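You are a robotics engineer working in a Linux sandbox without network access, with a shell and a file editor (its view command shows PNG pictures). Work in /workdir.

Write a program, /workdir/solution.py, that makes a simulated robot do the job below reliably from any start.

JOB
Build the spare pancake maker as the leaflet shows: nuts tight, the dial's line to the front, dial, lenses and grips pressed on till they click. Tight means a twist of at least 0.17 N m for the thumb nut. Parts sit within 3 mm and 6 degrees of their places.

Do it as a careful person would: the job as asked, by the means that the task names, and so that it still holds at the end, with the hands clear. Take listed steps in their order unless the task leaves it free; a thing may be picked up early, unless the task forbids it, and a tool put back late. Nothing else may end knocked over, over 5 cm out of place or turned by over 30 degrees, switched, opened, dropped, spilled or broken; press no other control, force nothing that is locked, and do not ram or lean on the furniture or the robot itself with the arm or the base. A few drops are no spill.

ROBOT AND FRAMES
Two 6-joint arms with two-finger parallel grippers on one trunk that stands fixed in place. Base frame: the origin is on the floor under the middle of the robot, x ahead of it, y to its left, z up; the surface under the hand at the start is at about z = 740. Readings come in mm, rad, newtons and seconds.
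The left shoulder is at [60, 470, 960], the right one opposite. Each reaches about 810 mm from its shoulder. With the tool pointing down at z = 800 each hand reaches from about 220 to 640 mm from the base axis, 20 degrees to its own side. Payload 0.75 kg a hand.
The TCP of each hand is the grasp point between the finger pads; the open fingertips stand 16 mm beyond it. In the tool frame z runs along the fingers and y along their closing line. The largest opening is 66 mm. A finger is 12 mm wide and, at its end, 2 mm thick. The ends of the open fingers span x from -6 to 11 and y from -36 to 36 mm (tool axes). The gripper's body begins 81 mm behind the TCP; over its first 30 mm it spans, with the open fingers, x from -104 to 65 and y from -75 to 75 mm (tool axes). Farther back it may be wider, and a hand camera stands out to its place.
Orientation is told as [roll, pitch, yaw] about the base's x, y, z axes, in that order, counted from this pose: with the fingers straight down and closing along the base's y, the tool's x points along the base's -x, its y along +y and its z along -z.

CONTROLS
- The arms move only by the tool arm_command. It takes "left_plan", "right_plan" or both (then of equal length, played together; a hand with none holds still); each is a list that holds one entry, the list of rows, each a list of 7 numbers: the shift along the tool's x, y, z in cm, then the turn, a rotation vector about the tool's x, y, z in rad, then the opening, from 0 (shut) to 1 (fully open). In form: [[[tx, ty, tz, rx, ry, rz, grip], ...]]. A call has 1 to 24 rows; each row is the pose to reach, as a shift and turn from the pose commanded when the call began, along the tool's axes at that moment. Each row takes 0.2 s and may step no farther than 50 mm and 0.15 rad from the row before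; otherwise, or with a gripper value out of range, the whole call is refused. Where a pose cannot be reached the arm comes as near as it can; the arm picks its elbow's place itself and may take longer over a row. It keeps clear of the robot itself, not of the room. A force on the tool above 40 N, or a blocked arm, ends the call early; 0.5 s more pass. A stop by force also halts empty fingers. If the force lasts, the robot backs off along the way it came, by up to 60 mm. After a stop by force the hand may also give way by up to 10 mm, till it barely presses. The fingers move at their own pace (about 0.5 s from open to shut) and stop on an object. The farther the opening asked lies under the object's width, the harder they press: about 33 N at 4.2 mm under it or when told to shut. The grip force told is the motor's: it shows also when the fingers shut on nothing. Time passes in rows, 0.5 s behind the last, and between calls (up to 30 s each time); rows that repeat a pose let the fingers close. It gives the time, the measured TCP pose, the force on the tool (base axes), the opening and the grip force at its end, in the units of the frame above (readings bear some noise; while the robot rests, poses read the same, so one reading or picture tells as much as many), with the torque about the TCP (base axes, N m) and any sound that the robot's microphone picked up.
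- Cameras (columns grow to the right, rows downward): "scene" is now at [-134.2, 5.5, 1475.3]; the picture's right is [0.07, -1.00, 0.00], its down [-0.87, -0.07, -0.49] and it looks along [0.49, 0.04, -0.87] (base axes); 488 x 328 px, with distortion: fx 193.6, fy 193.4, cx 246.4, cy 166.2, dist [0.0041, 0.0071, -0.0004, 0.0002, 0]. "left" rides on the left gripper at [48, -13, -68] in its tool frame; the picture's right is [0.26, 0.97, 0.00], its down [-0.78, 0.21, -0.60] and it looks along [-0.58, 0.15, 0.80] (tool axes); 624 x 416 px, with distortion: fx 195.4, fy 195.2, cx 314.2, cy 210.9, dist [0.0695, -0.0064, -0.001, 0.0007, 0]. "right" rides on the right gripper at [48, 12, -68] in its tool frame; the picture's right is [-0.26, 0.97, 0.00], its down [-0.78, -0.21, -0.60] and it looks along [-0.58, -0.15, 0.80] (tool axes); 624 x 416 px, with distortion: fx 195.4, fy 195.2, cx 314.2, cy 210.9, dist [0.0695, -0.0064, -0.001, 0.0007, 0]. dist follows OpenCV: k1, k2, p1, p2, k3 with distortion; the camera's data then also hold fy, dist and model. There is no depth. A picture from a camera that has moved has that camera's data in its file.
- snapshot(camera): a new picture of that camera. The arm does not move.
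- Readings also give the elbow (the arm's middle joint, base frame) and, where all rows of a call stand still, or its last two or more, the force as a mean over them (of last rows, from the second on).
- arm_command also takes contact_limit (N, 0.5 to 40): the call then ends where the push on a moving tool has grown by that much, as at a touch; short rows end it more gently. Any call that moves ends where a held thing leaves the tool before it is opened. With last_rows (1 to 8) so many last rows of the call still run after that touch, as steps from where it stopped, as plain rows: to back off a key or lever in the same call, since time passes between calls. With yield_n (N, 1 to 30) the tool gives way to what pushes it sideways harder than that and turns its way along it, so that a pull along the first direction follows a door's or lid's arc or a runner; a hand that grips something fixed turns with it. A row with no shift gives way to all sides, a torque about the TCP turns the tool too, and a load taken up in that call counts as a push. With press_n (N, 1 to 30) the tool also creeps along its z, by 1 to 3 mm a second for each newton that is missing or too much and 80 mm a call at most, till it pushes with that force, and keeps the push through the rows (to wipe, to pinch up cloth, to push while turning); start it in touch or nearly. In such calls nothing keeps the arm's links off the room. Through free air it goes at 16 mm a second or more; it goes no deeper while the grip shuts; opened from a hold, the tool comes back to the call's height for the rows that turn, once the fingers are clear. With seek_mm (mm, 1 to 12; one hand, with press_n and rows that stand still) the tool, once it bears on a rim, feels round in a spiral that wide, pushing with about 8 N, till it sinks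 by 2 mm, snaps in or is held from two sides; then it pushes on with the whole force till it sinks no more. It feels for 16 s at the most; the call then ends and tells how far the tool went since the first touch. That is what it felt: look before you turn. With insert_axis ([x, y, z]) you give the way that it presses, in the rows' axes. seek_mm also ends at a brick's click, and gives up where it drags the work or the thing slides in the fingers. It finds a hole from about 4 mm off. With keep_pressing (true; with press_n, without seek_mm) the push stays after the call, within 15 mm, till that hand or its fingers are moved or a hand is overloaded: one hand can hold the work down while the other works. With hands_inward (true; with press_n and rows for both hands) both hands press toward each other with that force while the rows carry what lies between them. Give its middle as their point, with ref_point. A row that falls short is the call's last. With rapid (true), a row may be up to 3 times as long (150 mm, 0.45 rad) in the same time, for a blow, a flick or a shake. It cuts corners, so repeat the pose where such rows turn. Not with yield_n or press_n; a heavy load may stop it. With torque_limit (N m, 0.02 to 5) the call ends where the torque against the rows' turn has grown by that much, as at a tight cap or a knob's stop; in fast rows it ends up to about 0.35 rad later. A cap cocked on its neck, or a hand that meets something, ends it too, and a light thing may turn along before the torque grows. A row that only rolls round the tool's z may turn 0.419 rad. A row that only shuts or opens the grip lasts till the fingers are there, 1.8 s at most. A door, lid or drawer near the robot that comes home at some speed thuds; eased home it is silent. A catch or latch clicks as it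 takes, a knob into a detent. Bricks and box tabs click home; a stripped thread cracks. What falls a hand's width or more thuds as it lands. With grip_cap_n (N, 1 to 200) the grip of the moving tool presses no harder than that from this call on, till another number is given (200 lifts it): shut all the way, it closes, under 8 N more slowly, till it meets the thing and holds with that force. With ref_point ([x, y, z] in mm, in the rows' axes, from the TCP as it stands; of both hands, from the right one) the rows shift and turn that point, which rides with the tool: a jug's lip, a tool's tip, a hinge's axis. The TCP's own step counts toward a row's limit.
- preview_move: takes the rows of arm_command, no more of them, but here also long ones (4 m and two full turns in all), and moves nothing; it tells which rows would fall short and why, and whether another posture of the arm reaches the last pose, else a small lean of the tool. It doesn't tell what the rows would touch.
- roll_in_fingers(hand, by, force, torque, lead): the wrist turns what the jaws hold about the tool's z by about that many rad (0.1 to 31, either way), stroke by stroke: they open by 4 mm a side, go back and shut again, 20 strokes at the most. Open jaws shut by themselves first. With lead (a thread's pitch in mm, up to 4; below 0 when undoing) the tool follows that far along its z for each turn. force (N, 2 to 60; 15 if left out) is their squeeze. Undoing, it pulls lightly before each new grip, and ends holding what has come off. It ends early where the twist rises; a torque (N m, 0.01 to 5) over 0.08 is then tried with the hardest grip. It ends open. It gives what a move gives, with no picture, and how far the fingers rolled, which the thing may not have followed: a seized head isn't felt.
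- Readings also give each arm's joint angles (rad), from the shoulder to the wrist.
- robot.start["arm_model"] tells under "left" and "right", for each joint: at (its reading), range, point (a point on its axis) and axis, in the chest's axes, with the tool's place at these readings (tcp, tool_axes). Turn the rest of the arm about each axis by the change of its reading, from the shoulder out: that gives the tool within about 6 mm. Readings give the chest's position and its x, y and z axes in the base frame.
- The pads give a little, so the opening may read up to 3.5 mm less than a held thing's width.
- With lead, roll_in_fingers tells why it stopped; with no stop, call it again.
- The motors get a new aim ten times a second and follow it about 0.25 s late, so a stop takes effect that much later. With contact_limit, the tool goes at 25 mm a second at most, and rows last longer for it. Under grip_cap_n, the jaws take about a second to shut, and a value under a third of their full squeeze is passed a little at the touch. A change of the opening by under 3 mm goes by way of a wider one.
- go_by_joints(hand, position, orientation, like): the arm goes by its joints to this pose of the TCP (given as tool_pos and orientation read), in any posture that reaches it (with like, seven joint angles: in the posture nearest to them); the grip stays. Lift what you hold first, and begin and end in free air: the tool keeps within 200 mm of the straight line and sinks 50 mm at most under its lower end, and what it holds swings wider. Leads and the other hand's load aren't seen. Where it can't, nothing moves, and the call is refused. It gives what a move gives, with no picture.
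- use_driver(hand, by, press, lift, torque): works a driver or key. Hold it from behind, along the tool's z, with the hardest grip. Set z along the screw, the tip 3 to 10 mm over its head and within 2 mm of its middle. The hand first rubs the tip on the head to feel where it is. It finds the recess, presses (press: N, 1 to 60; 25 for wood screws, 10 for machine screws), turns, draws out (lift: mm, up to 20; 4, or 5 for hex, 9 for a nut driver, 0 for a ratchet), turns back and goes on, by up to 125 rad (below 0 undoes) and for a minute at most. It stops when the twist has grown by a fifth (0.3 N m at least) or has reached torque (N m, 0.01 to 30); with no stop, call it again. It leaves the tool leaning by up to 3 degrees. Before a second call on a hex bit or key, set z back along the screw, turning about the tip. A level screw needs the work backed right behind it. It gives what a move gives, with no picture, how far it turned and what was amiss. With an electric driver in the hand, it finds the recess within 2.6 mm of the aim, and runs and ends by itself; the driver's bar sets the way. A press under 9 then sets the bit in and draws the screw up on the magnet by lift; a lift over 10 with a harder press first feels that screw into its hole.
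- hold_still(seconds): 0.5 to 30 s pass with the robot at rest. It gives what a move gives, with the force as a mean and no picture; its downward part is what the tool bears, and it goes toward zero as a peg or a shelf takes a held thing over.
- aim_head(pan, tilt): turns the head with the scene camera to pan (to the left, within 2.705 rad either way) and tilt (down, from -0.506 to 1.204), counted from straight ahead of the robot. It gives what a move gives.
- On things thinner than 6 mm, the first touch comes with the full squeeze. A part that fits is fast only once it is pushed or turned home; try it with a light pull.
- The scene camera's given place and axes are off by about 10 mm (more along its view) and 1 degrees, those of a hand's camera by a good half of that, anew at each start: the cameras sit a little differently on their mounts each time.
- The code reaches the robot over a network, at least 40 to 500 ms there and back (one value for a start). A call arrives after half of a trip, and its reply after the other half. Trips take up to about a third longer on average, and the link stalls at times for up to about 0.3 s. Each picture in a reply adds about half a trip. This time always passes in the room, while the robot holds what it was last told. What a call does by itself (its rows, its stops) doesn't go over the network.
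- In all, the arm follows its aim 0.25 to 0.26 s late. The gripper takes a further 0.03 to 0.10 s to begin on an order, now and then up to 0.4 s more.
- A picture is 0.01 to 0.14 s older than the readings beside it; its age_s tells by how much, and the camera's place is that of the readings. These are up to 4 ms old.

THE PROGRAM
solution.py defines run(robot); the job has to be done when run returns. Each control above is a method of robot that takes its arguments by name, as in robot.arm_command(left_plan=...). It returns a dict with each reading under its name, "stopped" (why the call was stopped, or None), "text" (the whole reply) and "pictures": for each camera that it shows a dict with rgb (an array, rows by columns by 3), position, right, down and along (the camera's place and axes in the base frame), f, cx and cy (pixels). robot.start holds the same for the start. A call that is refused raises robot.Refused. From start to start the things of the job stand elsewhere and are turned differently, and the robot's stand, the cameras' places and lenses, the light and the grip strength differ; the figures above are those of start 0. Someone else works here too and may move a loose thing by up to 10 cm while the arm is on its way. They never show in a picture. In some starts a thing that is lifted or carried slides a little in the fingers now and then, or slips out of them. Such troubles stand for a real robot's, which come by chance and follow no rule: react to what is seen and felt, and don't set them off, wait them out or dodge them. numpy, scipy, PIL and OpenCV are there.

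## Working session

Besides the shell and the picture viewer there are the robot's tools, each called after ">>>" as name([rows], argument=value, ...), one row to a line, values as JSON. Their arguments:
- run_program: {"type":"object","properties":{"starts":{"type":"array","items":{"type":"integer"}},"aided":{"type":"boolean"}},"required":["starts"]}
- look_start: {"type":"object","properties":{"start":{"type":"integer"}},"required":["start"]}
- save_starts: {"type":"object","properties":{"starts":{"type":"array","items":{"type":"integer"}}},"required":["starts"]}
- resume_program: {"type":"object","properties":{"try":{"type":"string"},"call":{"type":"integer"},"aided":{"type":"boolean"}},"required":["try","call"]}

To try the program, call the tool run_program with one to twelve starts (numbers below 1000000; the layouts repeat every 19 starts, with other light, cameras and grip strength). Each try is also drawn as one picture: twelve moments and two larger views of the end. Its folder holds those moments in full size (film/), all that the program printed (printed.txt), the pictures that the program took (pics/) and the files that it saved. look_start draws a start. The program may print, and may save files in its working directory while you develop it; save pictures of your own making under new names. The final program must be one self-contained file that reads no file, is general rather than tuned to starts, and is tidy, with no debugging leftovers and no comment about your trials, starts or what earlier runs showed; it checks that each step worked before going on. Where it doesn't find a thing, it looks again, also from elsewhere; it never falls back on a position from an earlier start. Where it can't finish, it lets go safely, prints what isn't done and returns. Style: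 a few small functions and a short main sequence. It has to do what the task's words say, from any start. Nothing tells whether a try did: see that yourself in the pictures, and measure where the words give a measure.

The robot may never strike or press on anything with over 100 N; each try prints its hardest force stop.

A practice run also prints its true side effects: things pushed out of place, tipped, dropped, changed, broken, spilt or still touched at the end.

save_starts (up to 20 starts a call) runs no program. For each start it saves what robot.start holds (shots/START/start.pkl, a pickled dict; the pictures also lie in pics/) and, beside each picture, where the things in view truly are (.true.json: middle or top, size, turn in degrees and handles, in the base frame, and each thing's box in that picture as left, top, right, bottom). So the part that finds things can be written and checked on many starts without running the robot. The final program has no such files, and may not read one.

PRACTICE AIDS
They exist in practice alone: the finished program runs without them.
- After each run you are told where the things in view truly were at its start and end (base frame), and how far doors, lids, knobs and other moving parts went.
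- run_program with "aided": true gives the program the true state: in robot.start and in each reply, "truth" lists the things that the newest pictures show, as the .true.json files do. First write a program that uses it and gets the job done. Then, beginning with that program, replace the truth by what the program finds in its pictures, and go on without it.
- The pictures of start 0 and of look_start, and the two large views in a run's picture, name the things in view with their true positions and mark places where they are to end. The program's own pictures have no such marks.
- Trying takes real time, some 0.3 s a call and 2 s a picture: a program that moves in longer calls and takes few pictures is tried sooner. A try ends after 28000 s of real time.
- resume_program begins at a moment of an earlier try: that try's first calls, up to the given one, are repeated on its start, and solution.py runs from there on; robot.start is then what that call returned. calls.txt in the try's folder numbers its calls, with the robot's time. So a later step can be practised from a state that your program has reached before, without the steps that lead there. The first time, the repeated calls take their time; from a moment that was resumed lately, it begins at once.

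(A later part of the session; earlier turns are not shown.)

```bash
cd /workdir; cat src/i_plan.py
```

```text
# ---------------------------------------------------------------- the leaflet, and how each part is held

@dataclass(eq=False)
class Step:
    """A part goes to a seat in the housing's frame. It may catch at the gates, which are heights over the seat."""
    kind: str
    seat: np.ndarray
    gates: tuple
    base: str = "housing"
    finish: str = "rest"


LEAFLET = [
    Step("fuse", upright(FUSE, PANEL, 10), (4.8,)),
    Step("thermostat", upright(0, PANEL, 10), (4.8,)),
    Step("cover", upright(0, PANEL, 10), (14, 4.8)),
    Step("green lens", upright(LAMP, PANEL, 38), (8,), "cover", "click"),
    Step("red lens", upright(-LAMP, PANEL, 38), (8,), "cover", "click"),
    Step("dial", upright(0, PANEL, 39), (11,), "thermostat", "click"),
    Step("shield", upright(0, 0, 10), (20.5,)),
    *[Step("insulator", upright(*at, 12.7), (18,)) for at in PINS],
    Step("element", upright(0, 0, 30.6), (9,), finish="lay"),
    Step("plate", upright(0, 0, 42), (15,)),
    *[Step("nut", upright(*at, 53), (4,), finish="screw") for at in STUDS],
    *[Step("grip", upright(*at, 47), (26,), "plate", "click") for at in PEGS],
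]


@dataclass
class Hold:
    """The part's width between the fingers, the height of the pinch, the spots as (x, y, degrees of the closing line),
    how many turns of the part look alike, how far the hand may well lean, the part's weight in N, and how much
    narrower it may prove."""
    width: float
    height: float
    spots: list
    symmetry: int
    lean: float = 0.5
    weight: float = 0.0
    slack: float = 4.5


ALL_ROUND = [(0, 0, degrees) for degrees in range(0, 180, 15)]
HOLDS = {
    "housing": Hold(4.5, 32, [(*polar(93, degrees), degrees)
                              for degrees in (*range(-60, 21, 20), *range(70, 201, 26))], 1),
    "fuse": Hold(14, 13.5, [(0, 0, 0)], 2),
    "thermostat": Hold(34, 15.5, [(0, 0, 0)], 1),
    "cover": Hold(54, 24, [(43 * s, 0, 90) for s in SIDES], 1),
    "green lens": Hold(16, 10.5, ALL_ROUND, 24),
    "red lens": Hold(16, 10.5, ALL_ROUND, 24),
    "dial": Hold(28, 11, ALL_ROUND, 1),
    "shield": Hold(26, 14, ALL_ROUND, 3),
    "insulator": Hold(34, 11.5, ALL_ROUND, 24),
    "element": Hold(7.8, 4, [(*polar(58, degrees), degrees) for degrees in (5, 30, 150, 175)], 1),
    "plate": Hold(12, 17, [(*at, degrees) for at in PEGS for _, _, degrees in ALL_ROUND], 2, lean=0.65, weight=4.1),
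    "nut": Hold(24, 13, ALL_ROUND, 24),
    "grip": Hold(26, 18, ALL_ROUND, 24),
}


def fallen_kind(kind, name, middle, tip, yaw=0):
    """Adds a way in which a part may lie after a fall as a kind of its own: turned by yaw and tipped over the x axis
    (in degrees), with the point at that height on its axis over the origin. Returns the name and the part's pose."""
    name, rotation = f"{kind} ({name})", turn((math.radians(tip), 0, 0)) @ about_z(math.radians(yaw))
    points = (skeleton(MODELS[kind]) - UP * middle) @ rotation.T
    height, width = -points[:, 2].min(), 2 * np.abs(points[:, :2]).max()
    frame, symmetry = pose(UP * height, rotation) @ pose(-UP * middle), 24 if tip == 180 else 1
    spots = [spot for spot in ALL_ROUND if symmetry == 24 or abs(wrap(spot[2], 90)) < 20]
    MODELS[name] = [Placed(solid, frame) for solid in MODELS[kind]]
    HOLDS[name] = Hold(width, max(height, 10.5), spots, symmetry, lean=0.9, slack=width - 8)
    return name, frame


FALLEN = dict([
    fallen_kind("fuse", "on its side", 9, 90, 90),
    fallen_kind("thermostat", "on its front", 12, 90),
    fallen_kind("insulator", "on its side", 11, 90),
    fallen_kind("nut", "aslant", 9.5, 31),
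    *[fallen_kind(kind, name, middle, tip)
      for kind, middle in (("green lens", 8), ("red lens", 8), ("dial", 7), ("nut", 10), ("grip", 18))
      for name, tip in (("on its side", 90), ("upside down", 180))],
])


def proper(kind):
    return kind.partition(" (")[0]


def ways_to_lie(kind):
    return [proper(kind)] + [name for name in FALLEN if proper(name) == proper(kind)]


# ---------------------------------------------------------------- choosing grasps and places

HARD = 9.0
HAND_CORNERS = np.array([(x, y, -81) for x in (-104, 65) for y in (-75, 75)] + [(0, y, 16) for y in (-36, 36)])
BODY_CORNER = np.array([190, 830])


@functools.cache
def relief(kind):
    """Points on a part as it looks from above."""
    eye = 1e5 * UP
    spots = np.array([(x, y, 0) for x in np.arange(-130, 131, 2.0) for y in np.arange(-160, 131, 2.0)])
    depth = first_hit([(MODELS[kind], np.eye(4))], eye, spots - eye)[0]
    return eye + (spots - eye)[np.isfinite(depth)] * depth[np.isfinite(depth), None]


@functools.cache
def height_of(kind):
    return relief(kind)[:, 2].max()


@functools.cache
def radius_of(kind):
    return norm(relief(kind)[:, :2]).max()


def surfaces(parts):
    return np.vstack([carry(part.frame(), relief(part.kind)) for part in parts])


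def bulk(parts):
    """Points on the parts and under their tops."""
    points = np.vstack([surfaces(parts) - UP * depth for depth in range(0, 80, 5)])
    return points[points[:, 2] > TABLE]


def under(bench, part):
    """The biggest of the bigger parts that cover the place of a part, if any."""
    for big in sorted(bench.parts, key=lambda big: -radius_of(big.kind)):
        if radius_of(big.kind) > radius_of(part.kind) and norm(surfaces([big])[:, :2] - part.frame()[:2, 3]).min() < 5:
            return big


@functools.cache
def hand_points(opening):
    """Points on the outside of the fingers and under the gripper's body and camera."""
    finger = [(x + along * (16 - z) / 50, out * (2 + 0.36 * (16 - z)), z)
              for z in (16, 12, 8, 3, -3, -10, -20, -34, -50, -65)
              for x, along, out in ((-5, -18, 0.3), (1, -2, 1), (7, 10, 1), (7, 10, 0))]
    body = [(x, y, -81) for x in np.linspace(-104, 65, 9) for y in np.linspace(-75, 75, 8)]
    camera = [(x, y, -62) for x in (45, 70) for y in (-30, 0, 30)]
    return np.vstack([on_finger(finger, side, opening) for side in SIDES] + [body, camera])


@functools.cache
def grasps(kind):
    """The tool poses, in the part's frame, at which it can be held."""
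    hold, leans = HOLDS[kind], np.arange(-7, 8) * 0.12
    return np.array([pose((x, y, hold.height), about_z(math.radians(degrees + flip)) @ about_y(lean) @ DOWN)
                     for (x, y, degrees), flip, lean in itertools.product(hold.spots, (-90, 90), leans)]) @ pose(-PINCH)


def turns(count):
    return np.array([upright(0, 0, 0, 2 * math.pi * k / count) for k in range(count)])


def strain(bench, tools):
    """For both hands, the cost of working at tool poses: near the robot's own body or the joints' limits, leaning,
    seeing from aslant, or just where something has gone wrong before."""
    clearance = (carry_all(tools, HAND_CORNERS)[..., [0, 2]] - BODY_CORNER).max(-1).min(-1)
    common, costs = (np.maximum(20 - clearance, 0) / 8) ** 2 + 3 * np.arccos(np.clip(-tools[..., 2, 2], -1, 1)), []
    for hand in bench.hands:
        joints = hand.posture(tools)
        slack = np.maximum(np.minimum(joints - LOWEST, HIGHEST - joints) - 0.05, 1e-9)
        sight = (tools[..., 2, :3] * hand.mount.value[:3, 2]).sum(-1)
        bad_luck = sum(np.exp(-(((tools - mishap)[..., :2, :] / (0.5, 0.5, 0.3, 30)) ** 2).sum((-1, -2)))
                       for mishap in hand.mishaps)
        costs.append(common + (0.06 / slack).sum(-1) + (1 + sight) + 1.5 * bad_luck)
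    return np.array(costs)


def awkwardness(bench, tools, hold, spare, things):
    """The strain, and the cost of leaning too far and of coming close to the points of other things."""
    costs = strain(bench, tools)
    usable, opening = costs.min(0) < 2 * HARD, min(hold.width + spare, FULL_OPENING)
    points = carry_all(tools[usable], hand_points(opening))
    gaps = np.minimum(cKDTree(things).query(points, distance_upper_bound=12)[0], points[..., 2] - TABLE + 6)
    costs[:, usable] += 6 / np.maximum(gaps.min(1, initial=12) - 1, 1e-9) - 0.5
    return np.where(usable, costs + HARD * (-tools[:, 2, 2] < math.cos(hold.lean + 0.03)), np.inf)


def pick_costs(bench, part):
    """Hands x grasps."""
    others = [other for other in bench.parts if other is not part]
    return awkwardness(bench, part.frame() @ grasps(part.kind), HOLDS[part.kind], 14, bulk(others))


def seat_costs(bench, step, site):
    """Hands x grasps x turns of the seat, with the housing at that site and built up to that step.
    At the hot plate's rim, the fingers should not hide the housing from the camera."""
    hold, earlier = HOLDS[step.kind], LEAFLET[:LEAFLET.index(step)]
    things = [carry(site @ done.seat, relief(done.kind)) for done in earlier] + [carry(site, relief("housing"))]
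    things += [surfaces([part]) for part in bench.parts if part.kind in ("rest", "plate", "shield") and not part.carrier
               and part.kind != step.kind]
    tools = site @ step.seat @ turns(hold.symmetry) @ grasps(step.kind)[:, None]
    distinct, index = np.unique(tools.reshape(-1, 4, 4).round(3) + 0.0, axis=0, return_inverse=True)
    costs = awkwardness(bench, distinct, hold, 6, np.vstack(things))
    if step.kind in ("nut", "grip"):
        costs += 1.5 * np.minimum(distinct[:, :3, 0] @ unit(site[:3, :2] @ -step.seat[:2, 3]), 0) ** 2
    return costs[:, index.reshape(tools.shape[:2])]


@dataclass
class Plan:
    """A hand takes a part to a goal. First the blockers must leave the area, which is given as discs (x, y, radius)."""
    cost: float
    part: Part
    hand: Hand
    grasp: np.ndarray
    goal: np.ndarray
    blockers: tuple = ()
    area: np.ndarray = None


def best_plan(bench, part, goals, costs):
    """The cheapest entry of the costs, which are hands x grasps x goals."""
    hand, grasp, goal = np.unravel_index(costs.argmin(), costs.shape)
    return Plan(costs.min(), part, bench.hands[hand], grasps(part.kind)[grasp], goals[goal])


def direct_plan(bench, part, step, onward):
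    """The best way to take a part straight to its seat, given the costs there. The goal is in the housing's frame."""
    goals = step.seat @ turns(HOLDS[part.kind].symmetry)
    return best_plan(bench, part, goals, pick_costs(bench, part)[..., None] + onward)


def screw_plan(bench, nut):
    """The best way to hold a nut for turning it, which is from straight above."""
    costs = np.where(grasps("nut")[:, 2, 2] < -0.999, pick_costs(bench, nut), np.inf)
    return best_plan(bench, nut, [None], costs[..., None])


def pair_plans(bench, part, step, start, costs):
    """The best way to carry the hot plate by both pegs from a pose to its seat, given the costs at both ends
    (hands x grasps x turns of the seat): a plan for each hand. Each camera should have a lug in view."""
    holds, goals, options = grasps(part.kind), step.seat @ turns(2), []
    ends = np.sign(holds[:, 0, 3])
    lugs = (holds[:, :3, 0] * (ends[:, None] * (*STUDS[1], 0) - holds[:, :3, 3])).sum(1)
    costs = costs + 1.5 * ((lugs < 15) | (lugs > 58))[:, None]
    for goal in range(2):
        useful = costs[..., goal].min(0) < 4 * HARD
        way = pose(50 * UP) @ between(start, bench.named("housing").frame() @ goals[goal], 10)[1:-1, None] @ holds[useful]
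        costs[:, useful, goal] += strain(bench, way).max(1) / 4
    for end, goal in itertools.product(SIDES, range(2)):
        allowed = [(np.arange(2) == hand)[:, None] & (ends == end * side) for hand, side in enumerate(SIDES)]
        options.append([best_plan(bench, part, goals[goal:], np.where(own, costs[..., goal], np.inf)[..., None])
                        for own in allowed])
    return min(options, key=lambda plans: sum(plan.cost for plan in plans))


def movable(part):
    return radius_of(part.kind) < 65 and not part.step


def set_down_spots(bench, part, keep_clear):
    """Places where a part could stand: on the table, and on the hot plate once that is in."""
    grid = np.array([(x, y, TABLE) for x in range(240, 620, 25) for y in range(-500, 501, 25)], float)
    margin, plate = radius_of(part.kind), bench.named("plate")
    staying = [other for other in bench.parts if not movable(other) and other is not part]
    room = cKDTree(surfaces(staying)[:, :2]).query(grid[:, :2])[0]
    for disc in keep_clear:
        room = np.minimum(room, norm(grid[:, :2] - disc[:2]) - disc[2])
    spots = grid[(room > margin + 35) & (bench.inside_table(grid) > margin + 15)]
    on_plate = [(x, y, 5) for x in range(-50, 51, 25) for y in range(-50, 51, 25) if abs(x * y) < 2000]
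    return np.vstack([spots, carry(plate.frame(), on_plate)]) if plate.step else spots


def relay_plan(bench, part, onward, keep_clear=()):
    """The best way to set a part down somewhere else, given the costs (hands x grasps) of going on from there.
    Small parts may have to make room for it, unless it is itself making room."""
    spots, reach = set_down_spots(bench, part, keep_clear), radius_of(part.kind)
    if not len(spots):
        raise Trouble(f"there is no room to set the {part.kind} down")
    others = [other for other in bench.parts if movable(other) and other is not part]
    blocked = np.array([[norm(other.frame()[:2, 3] - spot[:2]) < reach + radius_of(other.kind) + 35 for other in others]
                        for spot in spots], bool)
    taking, plans = pick_costs(bench, part)[..., None], []
    for spot, blockers in zip(spots, blocked):
        goals = pose(spot) @ turns(8)
        there = strain(bench, goals @ grasps(part.kind)[:, None])
        later = np.minimum((there + onward[..., None]).min((0, 1)), (1 if len(keep_clear) else 4) * HARD)
        trouble = norm(spot - part.frame()[:3, 3]) / 300 + blockers.sum() * (1e3 if len(keep_clear) else 3)
        plans.append(best_plan(bench, part, goals, taking + there + later + trouble))
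        plans[-1].blockers, plans[-1].area = list(itertools.compress(others, blockers)), [(*spot[:2], reach)]
    return min(plans, key=lambda plan: plan.cost)


# ---------------------------------------------------------------- standing a fallen part up again

@functools.cache
def rightings(kind):
    """The ways to turn a fallen part back about the closing line, by a quarter turn at most: the grasps, the poses
    in which the part then touches the origin, and the costs of falling short."""
    points, axis, ways = skeleton(MODELS[kind]), FALLEN[kind][:3, 2], []
    needed = min(math.acos(axis[2]), math.pi / 2)
    for (number, grasp), side, less in itertools.product(enumerate(grasps(kind)), SIDES, (0, 0.14, 0.28, 0.42)):
        rotation = turn(grasp[:3, 1] * side * (needed - less))
        short = math.acos(np.clip(rotation[2] @ axis, -1, 1)) - (math.acos(axis[2]) - needed)
        if short < 0.43 and rotation[2] @ grasp[:3, 2] < -0.62:
            ways.append((number, pose(-UP * (points @ rotation[2]).min(), rotation), 20 * short ** 2))
    return tuple(np.array(column) for column in zip(*ways))


def open_places(bench, part):
    """Poses on the table with room all round, well off the robot's body, and the points of the things about."""
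    others = [other for other in bench.parts if other is not part]
    spots = set_down_spots(bench, part, [(*other.frame()[:2, 3], radius_of(other.kind)) for other in others
                                         if movable(other)])
    spots = spots[(spots[:, 2] == TABLE) & (spots[:, 0] > 380) & (bench.inside_table(spots) > 50)]
    return np.vstack([pose(spot) @ turns(8) for spot in spots]), bulk(others)


def righting_plan(bench, part):
    """The best way to lift a fallen part and set it down turned back."""
    (numbers, turned, costs), (places, things) = rightings(part.kind), open_places(bench, part)
    costs = costs + pick_costs(bench, part)[:, numbers]
    best = np.argsort(costs.min(0))[:12]
    goals = places[:, None] @ turned[best]
    tools = (goals @ grasps(part.kind)[numbers[best]]).reshape(-1, 4, 4)
    costs = costs[:, None, best] + awkwardness(bench, tools, HOLDS[part.kind], 8, things).reshape(2, *goals.shape[:2])
    costs += norm(places[:, None, :3, 3] - part.frame()[:3, 3]) / 300
    hand, place, way = np.unravel_index(costs.argmin(), costs.shape)
    return Plan(costs.min(), part, bench.hands[hand], grasps(part.kind)[numbers[best[way]]], goals[place, way])


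def fetching_plan(bench, part):
    """The best way to take a fallen part, as it lies, to where it can be turned back."""
    (numbers, _, costs), (places, things) = rightings(part.kind), open_places(bench, part)
    numbers = np.unique(numbers[costs < 1.6])[:8]
    tools = (places[:, None] @ grasps(part.kind)[numbers]).reshape(-1, 4, 4)
    later = awkwardness(bench, tools, HOLDS[part.kind], 14, things).reshape(2, len(places), -1).min((0, 2))
    later += norm(places[:, :3, 3] - part.frame()[:3, 3]) / 300
    best = np.argsort(later)[:200]
    there = strain(bench, places[best] @ grasps(part.kind)[:, None])
    return best_plan(bench, part, places[best], pick_costs(bench, part)[..., None] + there + later[best])


# ---------------------------------------------------------------- dragging the big parts to where the arms reach them

FOOTPRINTS = {
    "housing": np.array([(0, 0, 96), *[(x, y, 25) for x in (-35, 0, 35) for y in (-100, -137)],
                         *[(*at, 15) for at in STUDS]]),
    "plate": np.array([(0, 0, 96), *[(*at, 20) for at in PEGS], *[(*at, 15) for at in STUDS]]),
}
FRICTION_SPREADS = {"housing": (-20j, 85), "plate": (0j, 80)}


def pivots(kind):
    return np.unique(np.array(HOLDS[kind].spots) * (1, 1, 0), axis=0)


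def covered(kind, frames):
    """The discs (x, y, radius) that a part covers at many poses."""
    centres = carry_all(frames, FOOTPRINTS[kind] * (1, 1, 0))[..., :2]
    return np.concatenate([centres, 0 * centres[..., :1] + FOOTPRINTS[kind][:, 2:]], -1)


def trails(bench, part, pivot):
    """The ways (ways x stages of poses) in which a part trails over the table when dragged by the pivot along arcs."""
    first, (centre, spread) = complex(*carry(part.frame(), pivot)[:2]), FRICTION_SPREADS[part.kind]
    ends, bulges = np.array(list(itertools.product([complex(x, y) - first for x in range(220, 620, 20)
                                                    for y in range(-380, 381, 20)], (-0.5j, 0, 0.5j)))).T
    shares, lever = np.linspace(0, 1, 9), centre - complex(*pivot[:2])
    paths = first + ends[:, None] * shares * (1 + bulges[:, None] * (1 - shares))
    yaws = np.full(paths.shape, yaw_of(part.frame()))
    for k, shift in enumerate(np.diff(paths).T):
        moment = (shift * np.conj(lever * np.exp(1j * yaws[:, k]))).imag
        yaws[:, k + 1] = yaws[:, k] - moment / (abs(lever) ** 2 + spread ** 2)
    ways = np.tile(upright(0, 0), (*paths.shape, 1, 1))
    ways[..., :3, :3] = Rotation.from_rotvec(yaws.reshape(-1, 1) * UP).as_matrix().reshape(*paths.shape, 3, 3)
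    ways[..., 0, 3], ways[..., 1, 3] = paths.real, paths.imag
    ways = ways @ pose(-pivot)
    discs = covered(part.kind, ways[:, ::4])
    margins = (bench.inside_table(discs) - discs[..., 2]).min(2)
    return ways[margins.min(1) >= np.minimum(margins[:, 0], -5)]


def in_the_way(outline, discs):
    """For each way: whether it comes nearer to a part's outline than is safe, and than it is now."""
    gaps = (outline.query(discs[..., :2])[0] - discs[..., 2]).min(-1)
    return gaps.min(-1) < np.minimum(20, gaps[..., 0] - 3)


def stretch_costs(frames, points, easy=45):
    """Hands x frames x points: how hard it is to reach points of many frames."""
    places = carry_all(frames, points)[..., :2]
    distance = norm(places - np.array(list(SHOULDERS.values()))[:, None, None, :2])
    return (np.maximum(distance - 530, 0) / easy) ** 2 + (np.maximum(280 - places[..., 0], 0) / 25) ** 2


def pair_costs(frames):
    """How hard it is to hold the hot plate by both pegs, at many poses."""
    left, right = stretch_costs(frames, pivots("plate"), 60)
    return (left + right[:, ::-1]).min(1)


def pickup_costs(bench, sites):
    """How hard it is at best to lift the hot plate from beside the housing, with the housing at each of the sites."""
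    plate = bench.named("plate")
    ends = np.vstack([trails(bench, plate, pivot)[:, -1] for pivot in pivots("plate")] + [[plate.frame()]])
    costs = pair_costs(ends) + 9 * np.maximum(-ends[:, 1, 3] * np.sign(plate.frame()[1, 3]), 0)
    ends, costs = ends[costs < 12][::3], costs[costs < 12][::3]
    room = np.ones((len(sites), len(ends)), bool)
    for own, other in itertools.product(covered("housing", sites).swapaxes(0, 1),
                                        covered("plate", ends).swapaxes(0, 1)[:3]):
        room &= cdist(own[:, :2], other[:, :2]) > own[0, 2] + other[0, 2] + 25
    return np.where(room, costs, 20).min(1)


def site_costs(bench, steps, sites):
    """How hard the remaining steps would be with the housing at each of the sites."""
    total = pair_costs(sites) + pickup_costs(bench, sites)
    for step in [step for step in steps if step.kind != "plate"]:
        spots = carry(step.seat, pivots(step.kind))
        sources = np.array([part.frame() for part in bench.loose(step.kind)])
        fetching = stretch_costs(sources, np.zeros((1, 3))).min((1, 2))
        handing_over = (fetching > max(fetching.min(), 6)) * (2 if step.kind in ("nut", "grip") else 6)
        total += (stretch_costs(sites, spots).min(-1) + handing_over[:, None]).min(0)
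        if step.finish == "screw":
            total += stretch_costs(sites, spots, 20).min((0, 2))
    return total


def drag_plan(bench, part, end_costs, closer_cost=lambda end: 0):
    """The best way to drag a part, given rough costs of ending at many poses and a closer one for a single pose.
    The plan's goal is the whole way."""
    options = [(pivot, way) for pivot in pivots(part.kind) for way in trails(bench, part, pivot)]
    ways, taking, plans = np.array([way for _, way in options]), pick_costs(bench, part), []
    costs = end_costs(ways[:, -1]) + norm(np.diff(ways[..., :2, :], axis=1) * (400, 0, 0, 1)).sum((1, 2)) / 200
    order = np.argsort(costs)[:3000]
    others = [other for other in bench.parts if other is not part and not other.step]
    blocked = np.array([in_the_way(cKDTree(surfaces([other])[:, :2]), covered(part.kind, ways[order]))
                        for other in others])
    costs = costs[order] + [1.5 if movable(other) else 1e3 for other in others] @ blocked
    for k in np.argsort(costs)[:600]:
        pivot, way = options[order[k]]
        there = norm(grasps(part.kind)[:, :2, 3] - pivot[:2]) < 15
        holding = np.full(taking.shape, np.inf)
        holding[:, there] = taking[:, there] + strain(bench, way[1:, None] @ grasps(part.kind)[there]).max(1)
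        plans.append(best_plan(bench, part, [way], holding[..., None] / 2 + costs[k] + closer_cost(way[-1])))
        plans[-1].blockers = list(itertools.compress(others, blocked[:, k]))
        plans[-1].area = covered(part.kind, way).reshape(-1, 3)
    return min(plans, key=lambda plan: plan.cost)


def plate_drag_plan(bench, plate, step, onward):
    """The best way to drag the hot plate to where both hands can take it to its seat."""
    def carrying(start):
        costs = strain(bench, start @ grasps(plate.kind))[..., None] + onward
        return min(max(plan.cost for plan in pair_plans(bench, plate, step, start, costs)), 2 * HARD) ** 2 / 4
    return drag_plan(bench, plate, lambda ends: 2 * pair_costs(ends), carrying)
```

```bash
cd /workdir; cat src/c_parts.py src/f_world.py; sed -n 1,180p src/b_solids.py; cat x/e14.py
```

```text
# ---------------------------------------------------------------- the parts; x to the right, y to the back, z up

BLUE, CREAM, WHITE, BLACK, DARK = (118, 135, 154), (205, 202, 187), (220, 219, 215), (45, 45, 45), (66, 64, 63)
YELLOW, BROWN, TEAL, RED, GREEN = (200, 167, 62), (111, 85, 70), (69, 125, 130), (182, 57, 53), (56, 154, 81)
DIM_CREAM, DIM_BLUE, METAL = (168, 165, 152), (75, 86, 98), (np.nan,) * 3
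SIDES = (-1, 1)
PINS = [polar(45, angle) for angle in (90, 210, 330)]
STUDS = [polar(108, angle) for angle in (225, 45)]
PEGS = [(-113.4, 0), (113.4, 0)]
PANEL, FUSE, LAMP = -126.0, -34.0, 36.0

WEDGE = [(5.95, 0, 16), (-3.85, -0.4, 15), (-29.65, 6.6, -57), (16.05, 21.5, -34)]
KNUCKLE = [(x, y, z) for y in (3, 24)
           for x, z in ((16, -34), (23.5, -43), (27.5, -54), (26, -66), (-27, -57), (-27, -85))]


def on_finger(points, side, opening):
    return (np.array(points) + (0, opening / 2, 0)) * (1, side, 1)


def ear(degrees, outline):
    corners = [(radius, -half) for radius, half in outline] + [(radius, half) for radius, half in outline[::-1]]
    return Prism(DARK, np.array(corners) @ turn((0, 0, math.radians(degrees)))[:2, :2].T, 0, 4.8)


def socket(radius, colour=BLACK):
    """A hole in the underside."""
    return Round(colour, radius, -0.1, -0.1)


def element_path():
    half = [(11, -75), (11, -63), (18.2, -54.9)] + [polar(57.8, angle) for angle in np.linspace(-66.4, 90, 12)]
    return half + [(-x, y) for x, y in half[-2::-1]]


MODELS = {
    "fingers": [Blade(BLACK, on_finger(WEDGE, s, 65.9), ((0, 1), (1, 2), (0, 3))) for s in SIDES],
    "housing": [Round(CREAM, 95.1, 4, 42.1, bore=91), Round(DIM_CREAM, 91, 4, 10),
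                box(CREAM, 114.4, 79, 8, 10, (0, -119.3)),
                *frame_of_bars(CREAM, 107.1, 54.8, 3.25, 10, 14.9, (0, PANEL)),
                *frame_of_bars(BLACK, 35.25, 25.2, 3, 10, 14.8, (0, PANEL)),
                *frame_of_bars(BLACK, 15.25, 27.2, 3, 10, 14.8, (FUSE, PANEL)),
                *[Round(CREAM, 14.5, 3.2, 42.1, at) for at in STUDS], *[Round(METAL, 2.9, 42.1, 57, at) for at in STUDS],
                *[Round(METAL, 3.4, 10, 30.7, at) for at in PINS],
                box(CREAM, 41.2, 11.7, 10, 31, (0, -81.9)), box(CREAM, 6.2, 11.7, 31, 40.1, (0, -81.9)),
                *[box(YELLOW, 8, 11.7, 31, 31, (11 * s, -81.9)) for s in SIDES]],
    "fuse": [box(YELLOW, 13.45, 25, 0.2, 16), *[box(METAL, 8.2, 4.2, 16, 16.1, (0, 8 * s)) for s in SIDES]],
    "thermostat": [box(BROWN, 33.4, 22.4, -0.4, 20.3), box(WHITE, 30.35, 5.4, 20.3, 20.3, (0, -8.4)),
                   Round(METAL, 2.7, 20.3, 38.8), *[box(YELLOW, 5.8, 6.6, 13.3, 14.3, (9 * s, 15.2)) for s in SIDES]],
    "cover": [box(TEAL, 105.7, 53.6, 0, 28), Round(BLACK, 4.65, 28, 28),
              *[Round(colour, radius, 28, top, (LAMP * s, 0)) for s, colour in zip(SIDES, (RED, GREEN))
                for radius, top in ((11, 28), (3.4, 37.8))],
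              *[Round(WHITE, radius, 28, 28, polar(20.55, angle))
                for angle, radius in ((270, 1), (200, 1.5), (130, 2), (60, 2.5))]],
    "green lens": [Round(GREEN, 7.75, 0.3, 14, smooth=True), socket(3.3, 0.45 * np.array(GREEN))],
    "red lens": [Round(RED, 7.75, 0.3, 14, smooth=True), socket(3.3, 0.6 * np.array(RED))],
    "dial": [*cap(BLACK, 14.5, 14.9, 1.95), box(WHITE, 3.45, 13.1, 16.15, 16.15, (0, -7.25))],
    "shield": [Round(METAL, 72.3, 0, 11.3, bore=70.6), Round(METAL, 70.6, 0, 2.3), Round(METAL, 12.75, 2.3, 24),
               *[Round(DIM_BLUE, 4.3, 2.3, 2.3, at) for at in PINS]],
    "insulator": [Round(WHITE, 17, 0, 17.8), Round(WHITE, 7.5, 17.8, 27), Round(BLACK, 3.9, 27, 27), socket(3.9)],
    "element": [Rod(DARK, 3.9, element_path(), 4), *[Rod(YELLOW, 3.9, [(11 * s, -75), (11 * s, -87)], 4) for s in SIDES]],
    "plate": [Round(DARK, 95, 0, 9, bore=92), Round(DARK, 92, 0, 5),
              *[ear(angle, ((90, 18.5), (122, 11.8), (125.7, 5))) for angle in (0, 180)],
              *[ear(angle, ((90, 16.6), (116, 11), (121, 4.9))) for angle in (45, 225)],
              *[Round(METAL, 5.35, 4.8, 31, at) for at in PEGS], *[Round(METAL, 4.2, 4.8, 4.8, at) for at in STUDS]],
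    "nut": [Round(METAL, 12.15, 4.6, 15.1), Round(METAL, 4.5, 0, 4.6), Round(BLACK, 3.15, 15.1, 15.1), socket(3.15)],
    "grip": [*cap(TEAL, 13, 34, 4), socket(5.5)],
    "rest": [box(METAL, 76, 128, 0, 3), *[box(METAL, 7, 128, 3, 20, (34.5 * s, 0)) for s in SIDES]],
}


# ---------------------------------------------------------------- what is known: one Kalman filter over arms and parts

class Belief:
    """One Gaussian over the small errors of several estimates."""

    def __init__(self):
        self.covariance, self.estimates = np.zeros((0, 0)), []

    def add(self, value, sigmas):
        estimate = Estimate(value, np.arange(6) + len(self.covariance))
        self.estimates.append(estimate)
        self.covariance = np.pad(self.covariance, (0, 6))
        self.blur(estimate, sigmas)
        return estimate

    def forget(self, estimate):
        kept = np.delete(np.arange(len(self.covariance)), estimate.slots)
        self.covariance = self.covariance[np.ix_(kept, kept)]
        self.estimates.remove(estimate)
        for number, other in enumerate(self.estimates):
            other.slots = np.arange(6) + 6 * number

    def scale(self, estimate, matrix):
        """Maps the error of an estimate by a matrix."""
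        self.covariance[estimate.slots] = matrix @ self.covariance[estimate.slots]
        self.covariance[:, estimate.slots] = self.covariance[:, estimate.slots] @ matrix.T

    def blur(self, estimate, sigmas, keep=1.0, axes=np.eye(6)):
        """Keeps a share of what is known about an estimate and adds new doubt along the axes."""
        self.scale(estimate, keep * np.eye(6))
        self.covariance[np.ix_(estimate.slots, estimate.slots)] += axes * np.square(sigmas) @ axes.T

    def predict(self, function, estimates):
        """A pose that depends on some estimates, and its covariance with all errors and with itself."""
        expected, slopes = function(), np.zeros((6, len(self.covariance)))
        for estimate in estimates:
            value = estimate.value
            for slot, step in zip(estimate.slots, 1e-4 * np.eye(6)):
                estimate.move(step)
                slopes[:, slot] = step_between(expected, function()) / 1e-4
                estimate.value = value
        cross = self.covariance @ slopes.T
        return expected, cross, slopes @ cross + np.diag([1e-4] * 3 + [1e-8] * 3)

    def learn(self, prediction, found):
        expected, cross, spread = prediction
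        gain = cross @ np.linalg.inv(spread)
        correction = gain @ step_between(expected, found.frame)
        for estimate in self.estimates:
            estimate.move(correction[estimate.slots])
        left = np.linalg.inv(np.linalg.inv(spread) + found.information)
        self.covariance -= gain @ (spread - left) @ gain.T
        self.covariance = (self.covariance + self.covariance.T) / 2


@dataclass(eq=False)
class Estimate:
    """A pose, or six numbers."""
    value: np.ndarray
    slots: np.ndarray

    def move(self, step):
        self.value = nudged(self.value, step) if self.value.ndim == 2 else self.value + step


def finger_mask(view, mount, opening):
    mask = np.zeros(view.hidden.shape, np.uint8)
    mask[-80:] = 1
    for side, points in itertools.product(SIDES, (WEDGE + KNUCKLE[:1], KNUCKLE)):
        pixels = view.project(carry(inverse(mount), on_finger(points, side, opening)))
        cv2.fillConvexPoly(mask, cv2.convexHull(np.rint(pixels).astype(np.int32)), 1)
    return cv2.dilate(mask, np.ones((7, 7), np.uint8)) > 0


# ---------------------------------------------------------------- solids: their edges, and where rays enter them

PAINT = 0.02


def spaced(length):
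    count = int(np.clip(round(length / 2.0), 3, 150))
    return (np.arange(count)[:, None] + 0.5) / count


def line(start, end):
    start, end = np.asarray(start, float), np.asarray(end, float)
    share = spaced(norm(end - start))
    return np.c_[start + share * (end - start), np.tile(unit(end - start), (len(share), 1))]


def circle(centre, radius, z):
    angle = 2 * math.pi * spaced(max(2 * math.pi * radius, 32))
    return np.c_[centre + radius * np.c_[np.cos(angle), np.sin(angle)], 0 * angle + z,
                 -np.sin(angle), np.cos(angle), 0 * angle]


def within_radius(offset, rays, radius):
    """The stretch of each ray that lies within the radius of an axis; offset and rays are square to that axis."""
    a, b = (rays ** 2).sum(-1) + 1e-12, (rays * offset).sum(-1)
    square = b * b - a * ((offset ** 2).sum(-1) - radius ** 2)
    root = np.sqrt(np.maximum(square, 0))
    return np.where(square > 0, (-b - root) / a, np.inf), (-b + root) / a


def within_heights(eye, rays, low, high):
    ends = (np.array([[low], [high]]) - eye[2]) / (rays[:, 2] + 1e-12)
    return ends.min(0), ends.max(0)


class Round:
    """An upright cylinder or tube. One with no height is a painted disc; a smooth one shows only its outline."""

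    def __init__(self, colour, radius, low, high, at=(0, 0), bore=0.0, smooth=False):
        self.colour, self.radius, self.low, self.high, self.bore = colour, radius, low, max(high, low + PAINT), bore
        self.at, self.smooth = np.array(at, float), smooth

    def edges(self, eye):
        result = [circle(self.at, radius, self.high) for radius in (self.radius, self.bore) if radius]
        if self.high - self.low > 1:
            result.append(circle(self.at, self.radius, self.low))
            away = eye[:2] - self.at
            spread = math.degrees(math.acos(min(self.radius / norm(away), 1)))
            for side in (-spread, spread):
                foot = self.at + polar(self.radius + 0.02, math.degrees(math.atan2(away[1], away[0])) + side)
                result.append(line((*foot, self.low), (*foot, self.high)))
        return np.vstack(result)

    def enter(self, eye, rays):
        top, bottom = within_heights(eye, rays, self.low, self.high)
        near, far = within_radius(eye[:2] - self.at, rays[:, :2], self.radius)
        depth = np.maximum(top, near)
        if self.bore:
            inside, wall = within_radius(eye[:2] - self.at, rays[:, :2], self.bore)
            depth = np.where((inside < depth) & (depth < wall), wall, depth)
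        return np.where((depth < np.minimum(bottom, far)) & (depth > 0), depth, np.inf), depth == top


class Prism:
    """An upright convex prism, its corners counter-clockwise. One with no height is a painted patch."""
    smooth = False

    def __init__(self, colour, corners, low, high):
        self.colour, self.corners, self.low, self.high = colour, np.array(corners, float), low, max(high, low + PAINT)

    def edges(self, eye):
        result = []
        for a, b in zip(self.corners, np.roll(self.corners, -1, 0)):
            result.append(line((*a, self.high), (*b, self.high)))
            if self.high - self.low > 1:
                result += [line((*a, self.low), (*b, self.low)), line((*a, self.low), (*a, self.high))]
        return np.vstack(result)

    def enter(self, eye, rays):
        top, bottom = within_heights(eye, rays, self.low, self.high)
        outward = (np.roll(self.corners, -1, 0) - self.corners)[:, ::-1] * (1, -1)
        rate = rays[:, :2] @ outward.T + 1e-12
        crossing = ((self.corners - eye[:2]) * outward).sum(1) / rate
        depth = np.maximum(top, np.where(rate < 0, crossing, -np.inf).max(1))
        leave = np.minimum(bottom, np.where(rate > 0, crossing, np.inf).min(1))
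        return np.where((depth < leave) & (depth > 0), depth, np.inf), depth == top


class Rod:
    """A bent round rod along a level path."""
    smooth = False

    def __init__(self, colour, radius, path, z):
        self.colour, self.radius, self.path = colour, radius, np.array([(*point, z) for point in path], float)

    def edges(self, eye):
        axis = np.vstack([line(a, b) for a, b in zip(self.path, self.path[1:])])
        side = unit(np.cross(axis[:, 3:], eye - axis[:, :3])) * (self.radius + 0.05)
        return np.vstack([np.c_[axis[:, :3] + sign * side, axis[:, 3:]] for sign in (-1, 1)])

    def enter(self, eye, rays):
        along, length = unit(np.diff(self.path, axis=0)), norm(np.diff(self.path, axis=0))
        offset = eye - self.path[:-1]
        start, rate = (offset * along).sum(1), rays @ along.T
        depth = within_radius(offset - start[:, None] * along, rays[:, None] - rate[..., None] * along, self.radius)[0]
        reach = start + rate * np.minimum(depth, 1e6)
        depth = np.where((reach > -0.5) & (reach < length + 0.5) & (depth > 0), depth, np.inf).min(1)
        return depth, np.ones(len(rays), bool)


class Blade:
    """A fan of triangles round its first corner. Only the edges between the given corners count as its outline."""
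    smooth = False

    def __init__(self, colour, corners, outline):
        self.colour, self.corners, self.outline = colour, np.array(corners, float), outline

    def edges(self, eye):
        return np.vstack([line(self.corners[a], self.corners[b]) for a, b in self.outline])

    def enter(self, eye, rays):
        depth = np.full(len(rays), np.inf)
        for b, c in zip(self.corners[1:], self.corners[2:]):
            shares = rays @ np.linalg.inv(np.array([self.corners[0], b, c]) - eye)
            depth = np.minimum(depth, np.where((shares > 0).all(1), 1 / (shares.sum(1) + 1e-12), np.inf))
        return depth, np.ones(len(rays), bool)


class Placed:
    """A solid that stands at a pose."""

    def __init__(self, solid, frame):
        self.solid, self.frame, self.colour, self.smooth = solid, frame, solid.colour, solid.smooth

    def edges(self, eye):
        edges = self.solid.edges(carry(inverse(self.frame), eye))
        return np.c_[carry(self.frame, edges[:, :3]), edges[:, 3:] @ self.frame[:3, :3].T]

    def enter(self, eye, rays):
        depth, on_end = self.solid.enter(carry(inverse(self.frame), eye), rays @ self.frame[:3, :3])
        return depth, on_end == (abs(self.frame[2, 2]) > 0.7)


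def box(colour, width, depth, low, high, at=(0, 0)):
    return Prism(colour, np.array([(-1, -1), (1, -1), (1, 1), (-1, 1)]) * (width / 2, depth / 2) + at, low, high)


def cap(colour, radius, height, bevel):
    """A cylinder with a rounded upper edge."""
    return [Round(colour, radius - bevel * inward, 0, height - bevel * down, smooth=True)
            for inward, down in ((0, 0.8), (0.3, 0.28), (0.8, 0))]


def frame_of_bars(colour, width, depth, wall, low, high, at):
    """Four bars round an opening of that width and depth."""
    x, y = at
    return ([box(colour, width + 2 * wall, wall, low, high, (x, y + s * (depth + wall) / 2)) for s in (-1, 1)]
            + [box(colour, wall, depth, low, high, (x + s * (width + wall) / 2, y)) for s in (-1, 1)])


def skeleton(solids):
    return np.vstack([solid.edges(np.full(3, 1e3))[:, :3] for solid in solids])


def first_hit(bodies, eye, rays):
    """How far along each ray the first of the (solids, pose) bodies lies, its colour there, and a number per face:
    0 for none, and an even one for a side."""
    depth, colour = np.full(len(rays), np.inf), np.tile(np.array(BLUE, float), (len(rays), 1))
    face = np.zeros(len(rays), int)
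    for number, (solids, frame) in enumerate(bodies):
        local_eye, local_rays = carry(inverse(frame), eye), rays @ frame[:3, :3]
        for index, solid in enumerate(solids):
            entry, on_top = solid.enter(local_eye, local_rays)
            nearer = np.flatnonzero(entry < depth)
            depth[nearer] = entry[nearer]
            face[nearer] = 1000 * number + 1 + (0 if solid.smooth else 1 + 2 * index + on_top[nearer])
            colour[nearer] = np.where(on_top[nearer], 1.0, 0.6)[:, None] * solid.colour
    return depth, colour, face

MAXT=30
PLANS={0:([11,12,13,14],{'nut':[('table',.75,8),('plate',.5,30),None,('plate',1.1,25)],'grip':[('plate',.5,30)]}),
       1:([0,1,6,7,8],{'fuse':[('table',.6,70)],'thermostat':[('table',.5,70)],'insulator':[('bowl',.2,65),None,('bowl',.9,65)]})}
def tweak(spy,G):
    steps,drops=PLANS[START%2]
    G['to_do']=lambda b:[s for s in to_do0(b) if LEAFLET.index(s) in steps]
    G['is_tight']=lambda nut:True
    def tr(kind,near):
        T=[t for t in spy.truth or [] if NAMES.get(t['name'],('',))[0]==kind]
        t=min(T,key=lambda t:norm(np.array(t['centre'][:2])-near[:2]),default=None)
        return t and (t['centre'],t['tilt'],t['yaw'])
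    cl=close_looks
    def cl2(b,part,count):
        for s in cl(b,part,count):
            t=tr(proper(part.kind),part.frame()[:3,3])
            spy.keep(tag='close',pic=spy.pics,h=s.hand.side,cam=s.hand.camera(),mount=s.hand.mount.value,cast=s.hand.cast,frame=part.frame(),kind=part.kind,truth=t)
            yield s
        spy.say('EXAMINE',part.kind,part.frame()[:3,3],'truth',t)
    G['close_looks']=cl2
    lower0=G['lower']
    def lower2(b,hand,step,seat):
        drop=drops.get(step.kind) and drops[step.kind].pop(0)
        if not drop: return lower0(b,hand,step,seat)
        where,tilt,height=drop; spy.last=where; spy.offtable+=where!='table'; part=hand.held; H=b.named('housing').frame()
        if where=='table':
            P=open_places(b,part)[0][:,:3,3]; spot=P[norm(P-part.frame()[:3,3]).argmin()]
        else: spot=H[:3,3]+UP*(47 if where=='plate' else 12)+np.r_[unit(SHOULDERS[hand.side][:2]-H[:2,3])*(35 if where=='plate' else 40),0]
        frames=np.array([pose(spot+UP*height,about_z(y)@turn(s*tilt*part.frame()[:3,:3].T@hand.frame()[:3,1])) for y in np.arange(24)*math.pi/12 for s in SIDES])
        tools=frames@inverse(part.place.value); c=strain(b,tools)[b.hands.index(hand)]
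        spy.say('==== DROP',step.kind,drop,spot,c.min()); travel(b,hand,tools[c.argmin()]); hand.set_opening(66); hand.rise(25); hand.shut()
        raise Halt('dropped on purpose')
    G['lower']=lower2
    lf=look_from; state={'n':0}
    def lf2(b,hand,tool,floors=(TABLE,)):
        if floors==[TABLE] and spy.offtable>1 and spy.last!='table':
            state['n']+=1
            if state['n']%26>2: return
        return lf(b,hand,tool,floors)
    G['look_from']=lf2; spy.offtable=0; spy.last='table'
    su=G['stand_up']
    def su2(*a): su(*a); spy.last='table'
    G['stand_up']=su2
```

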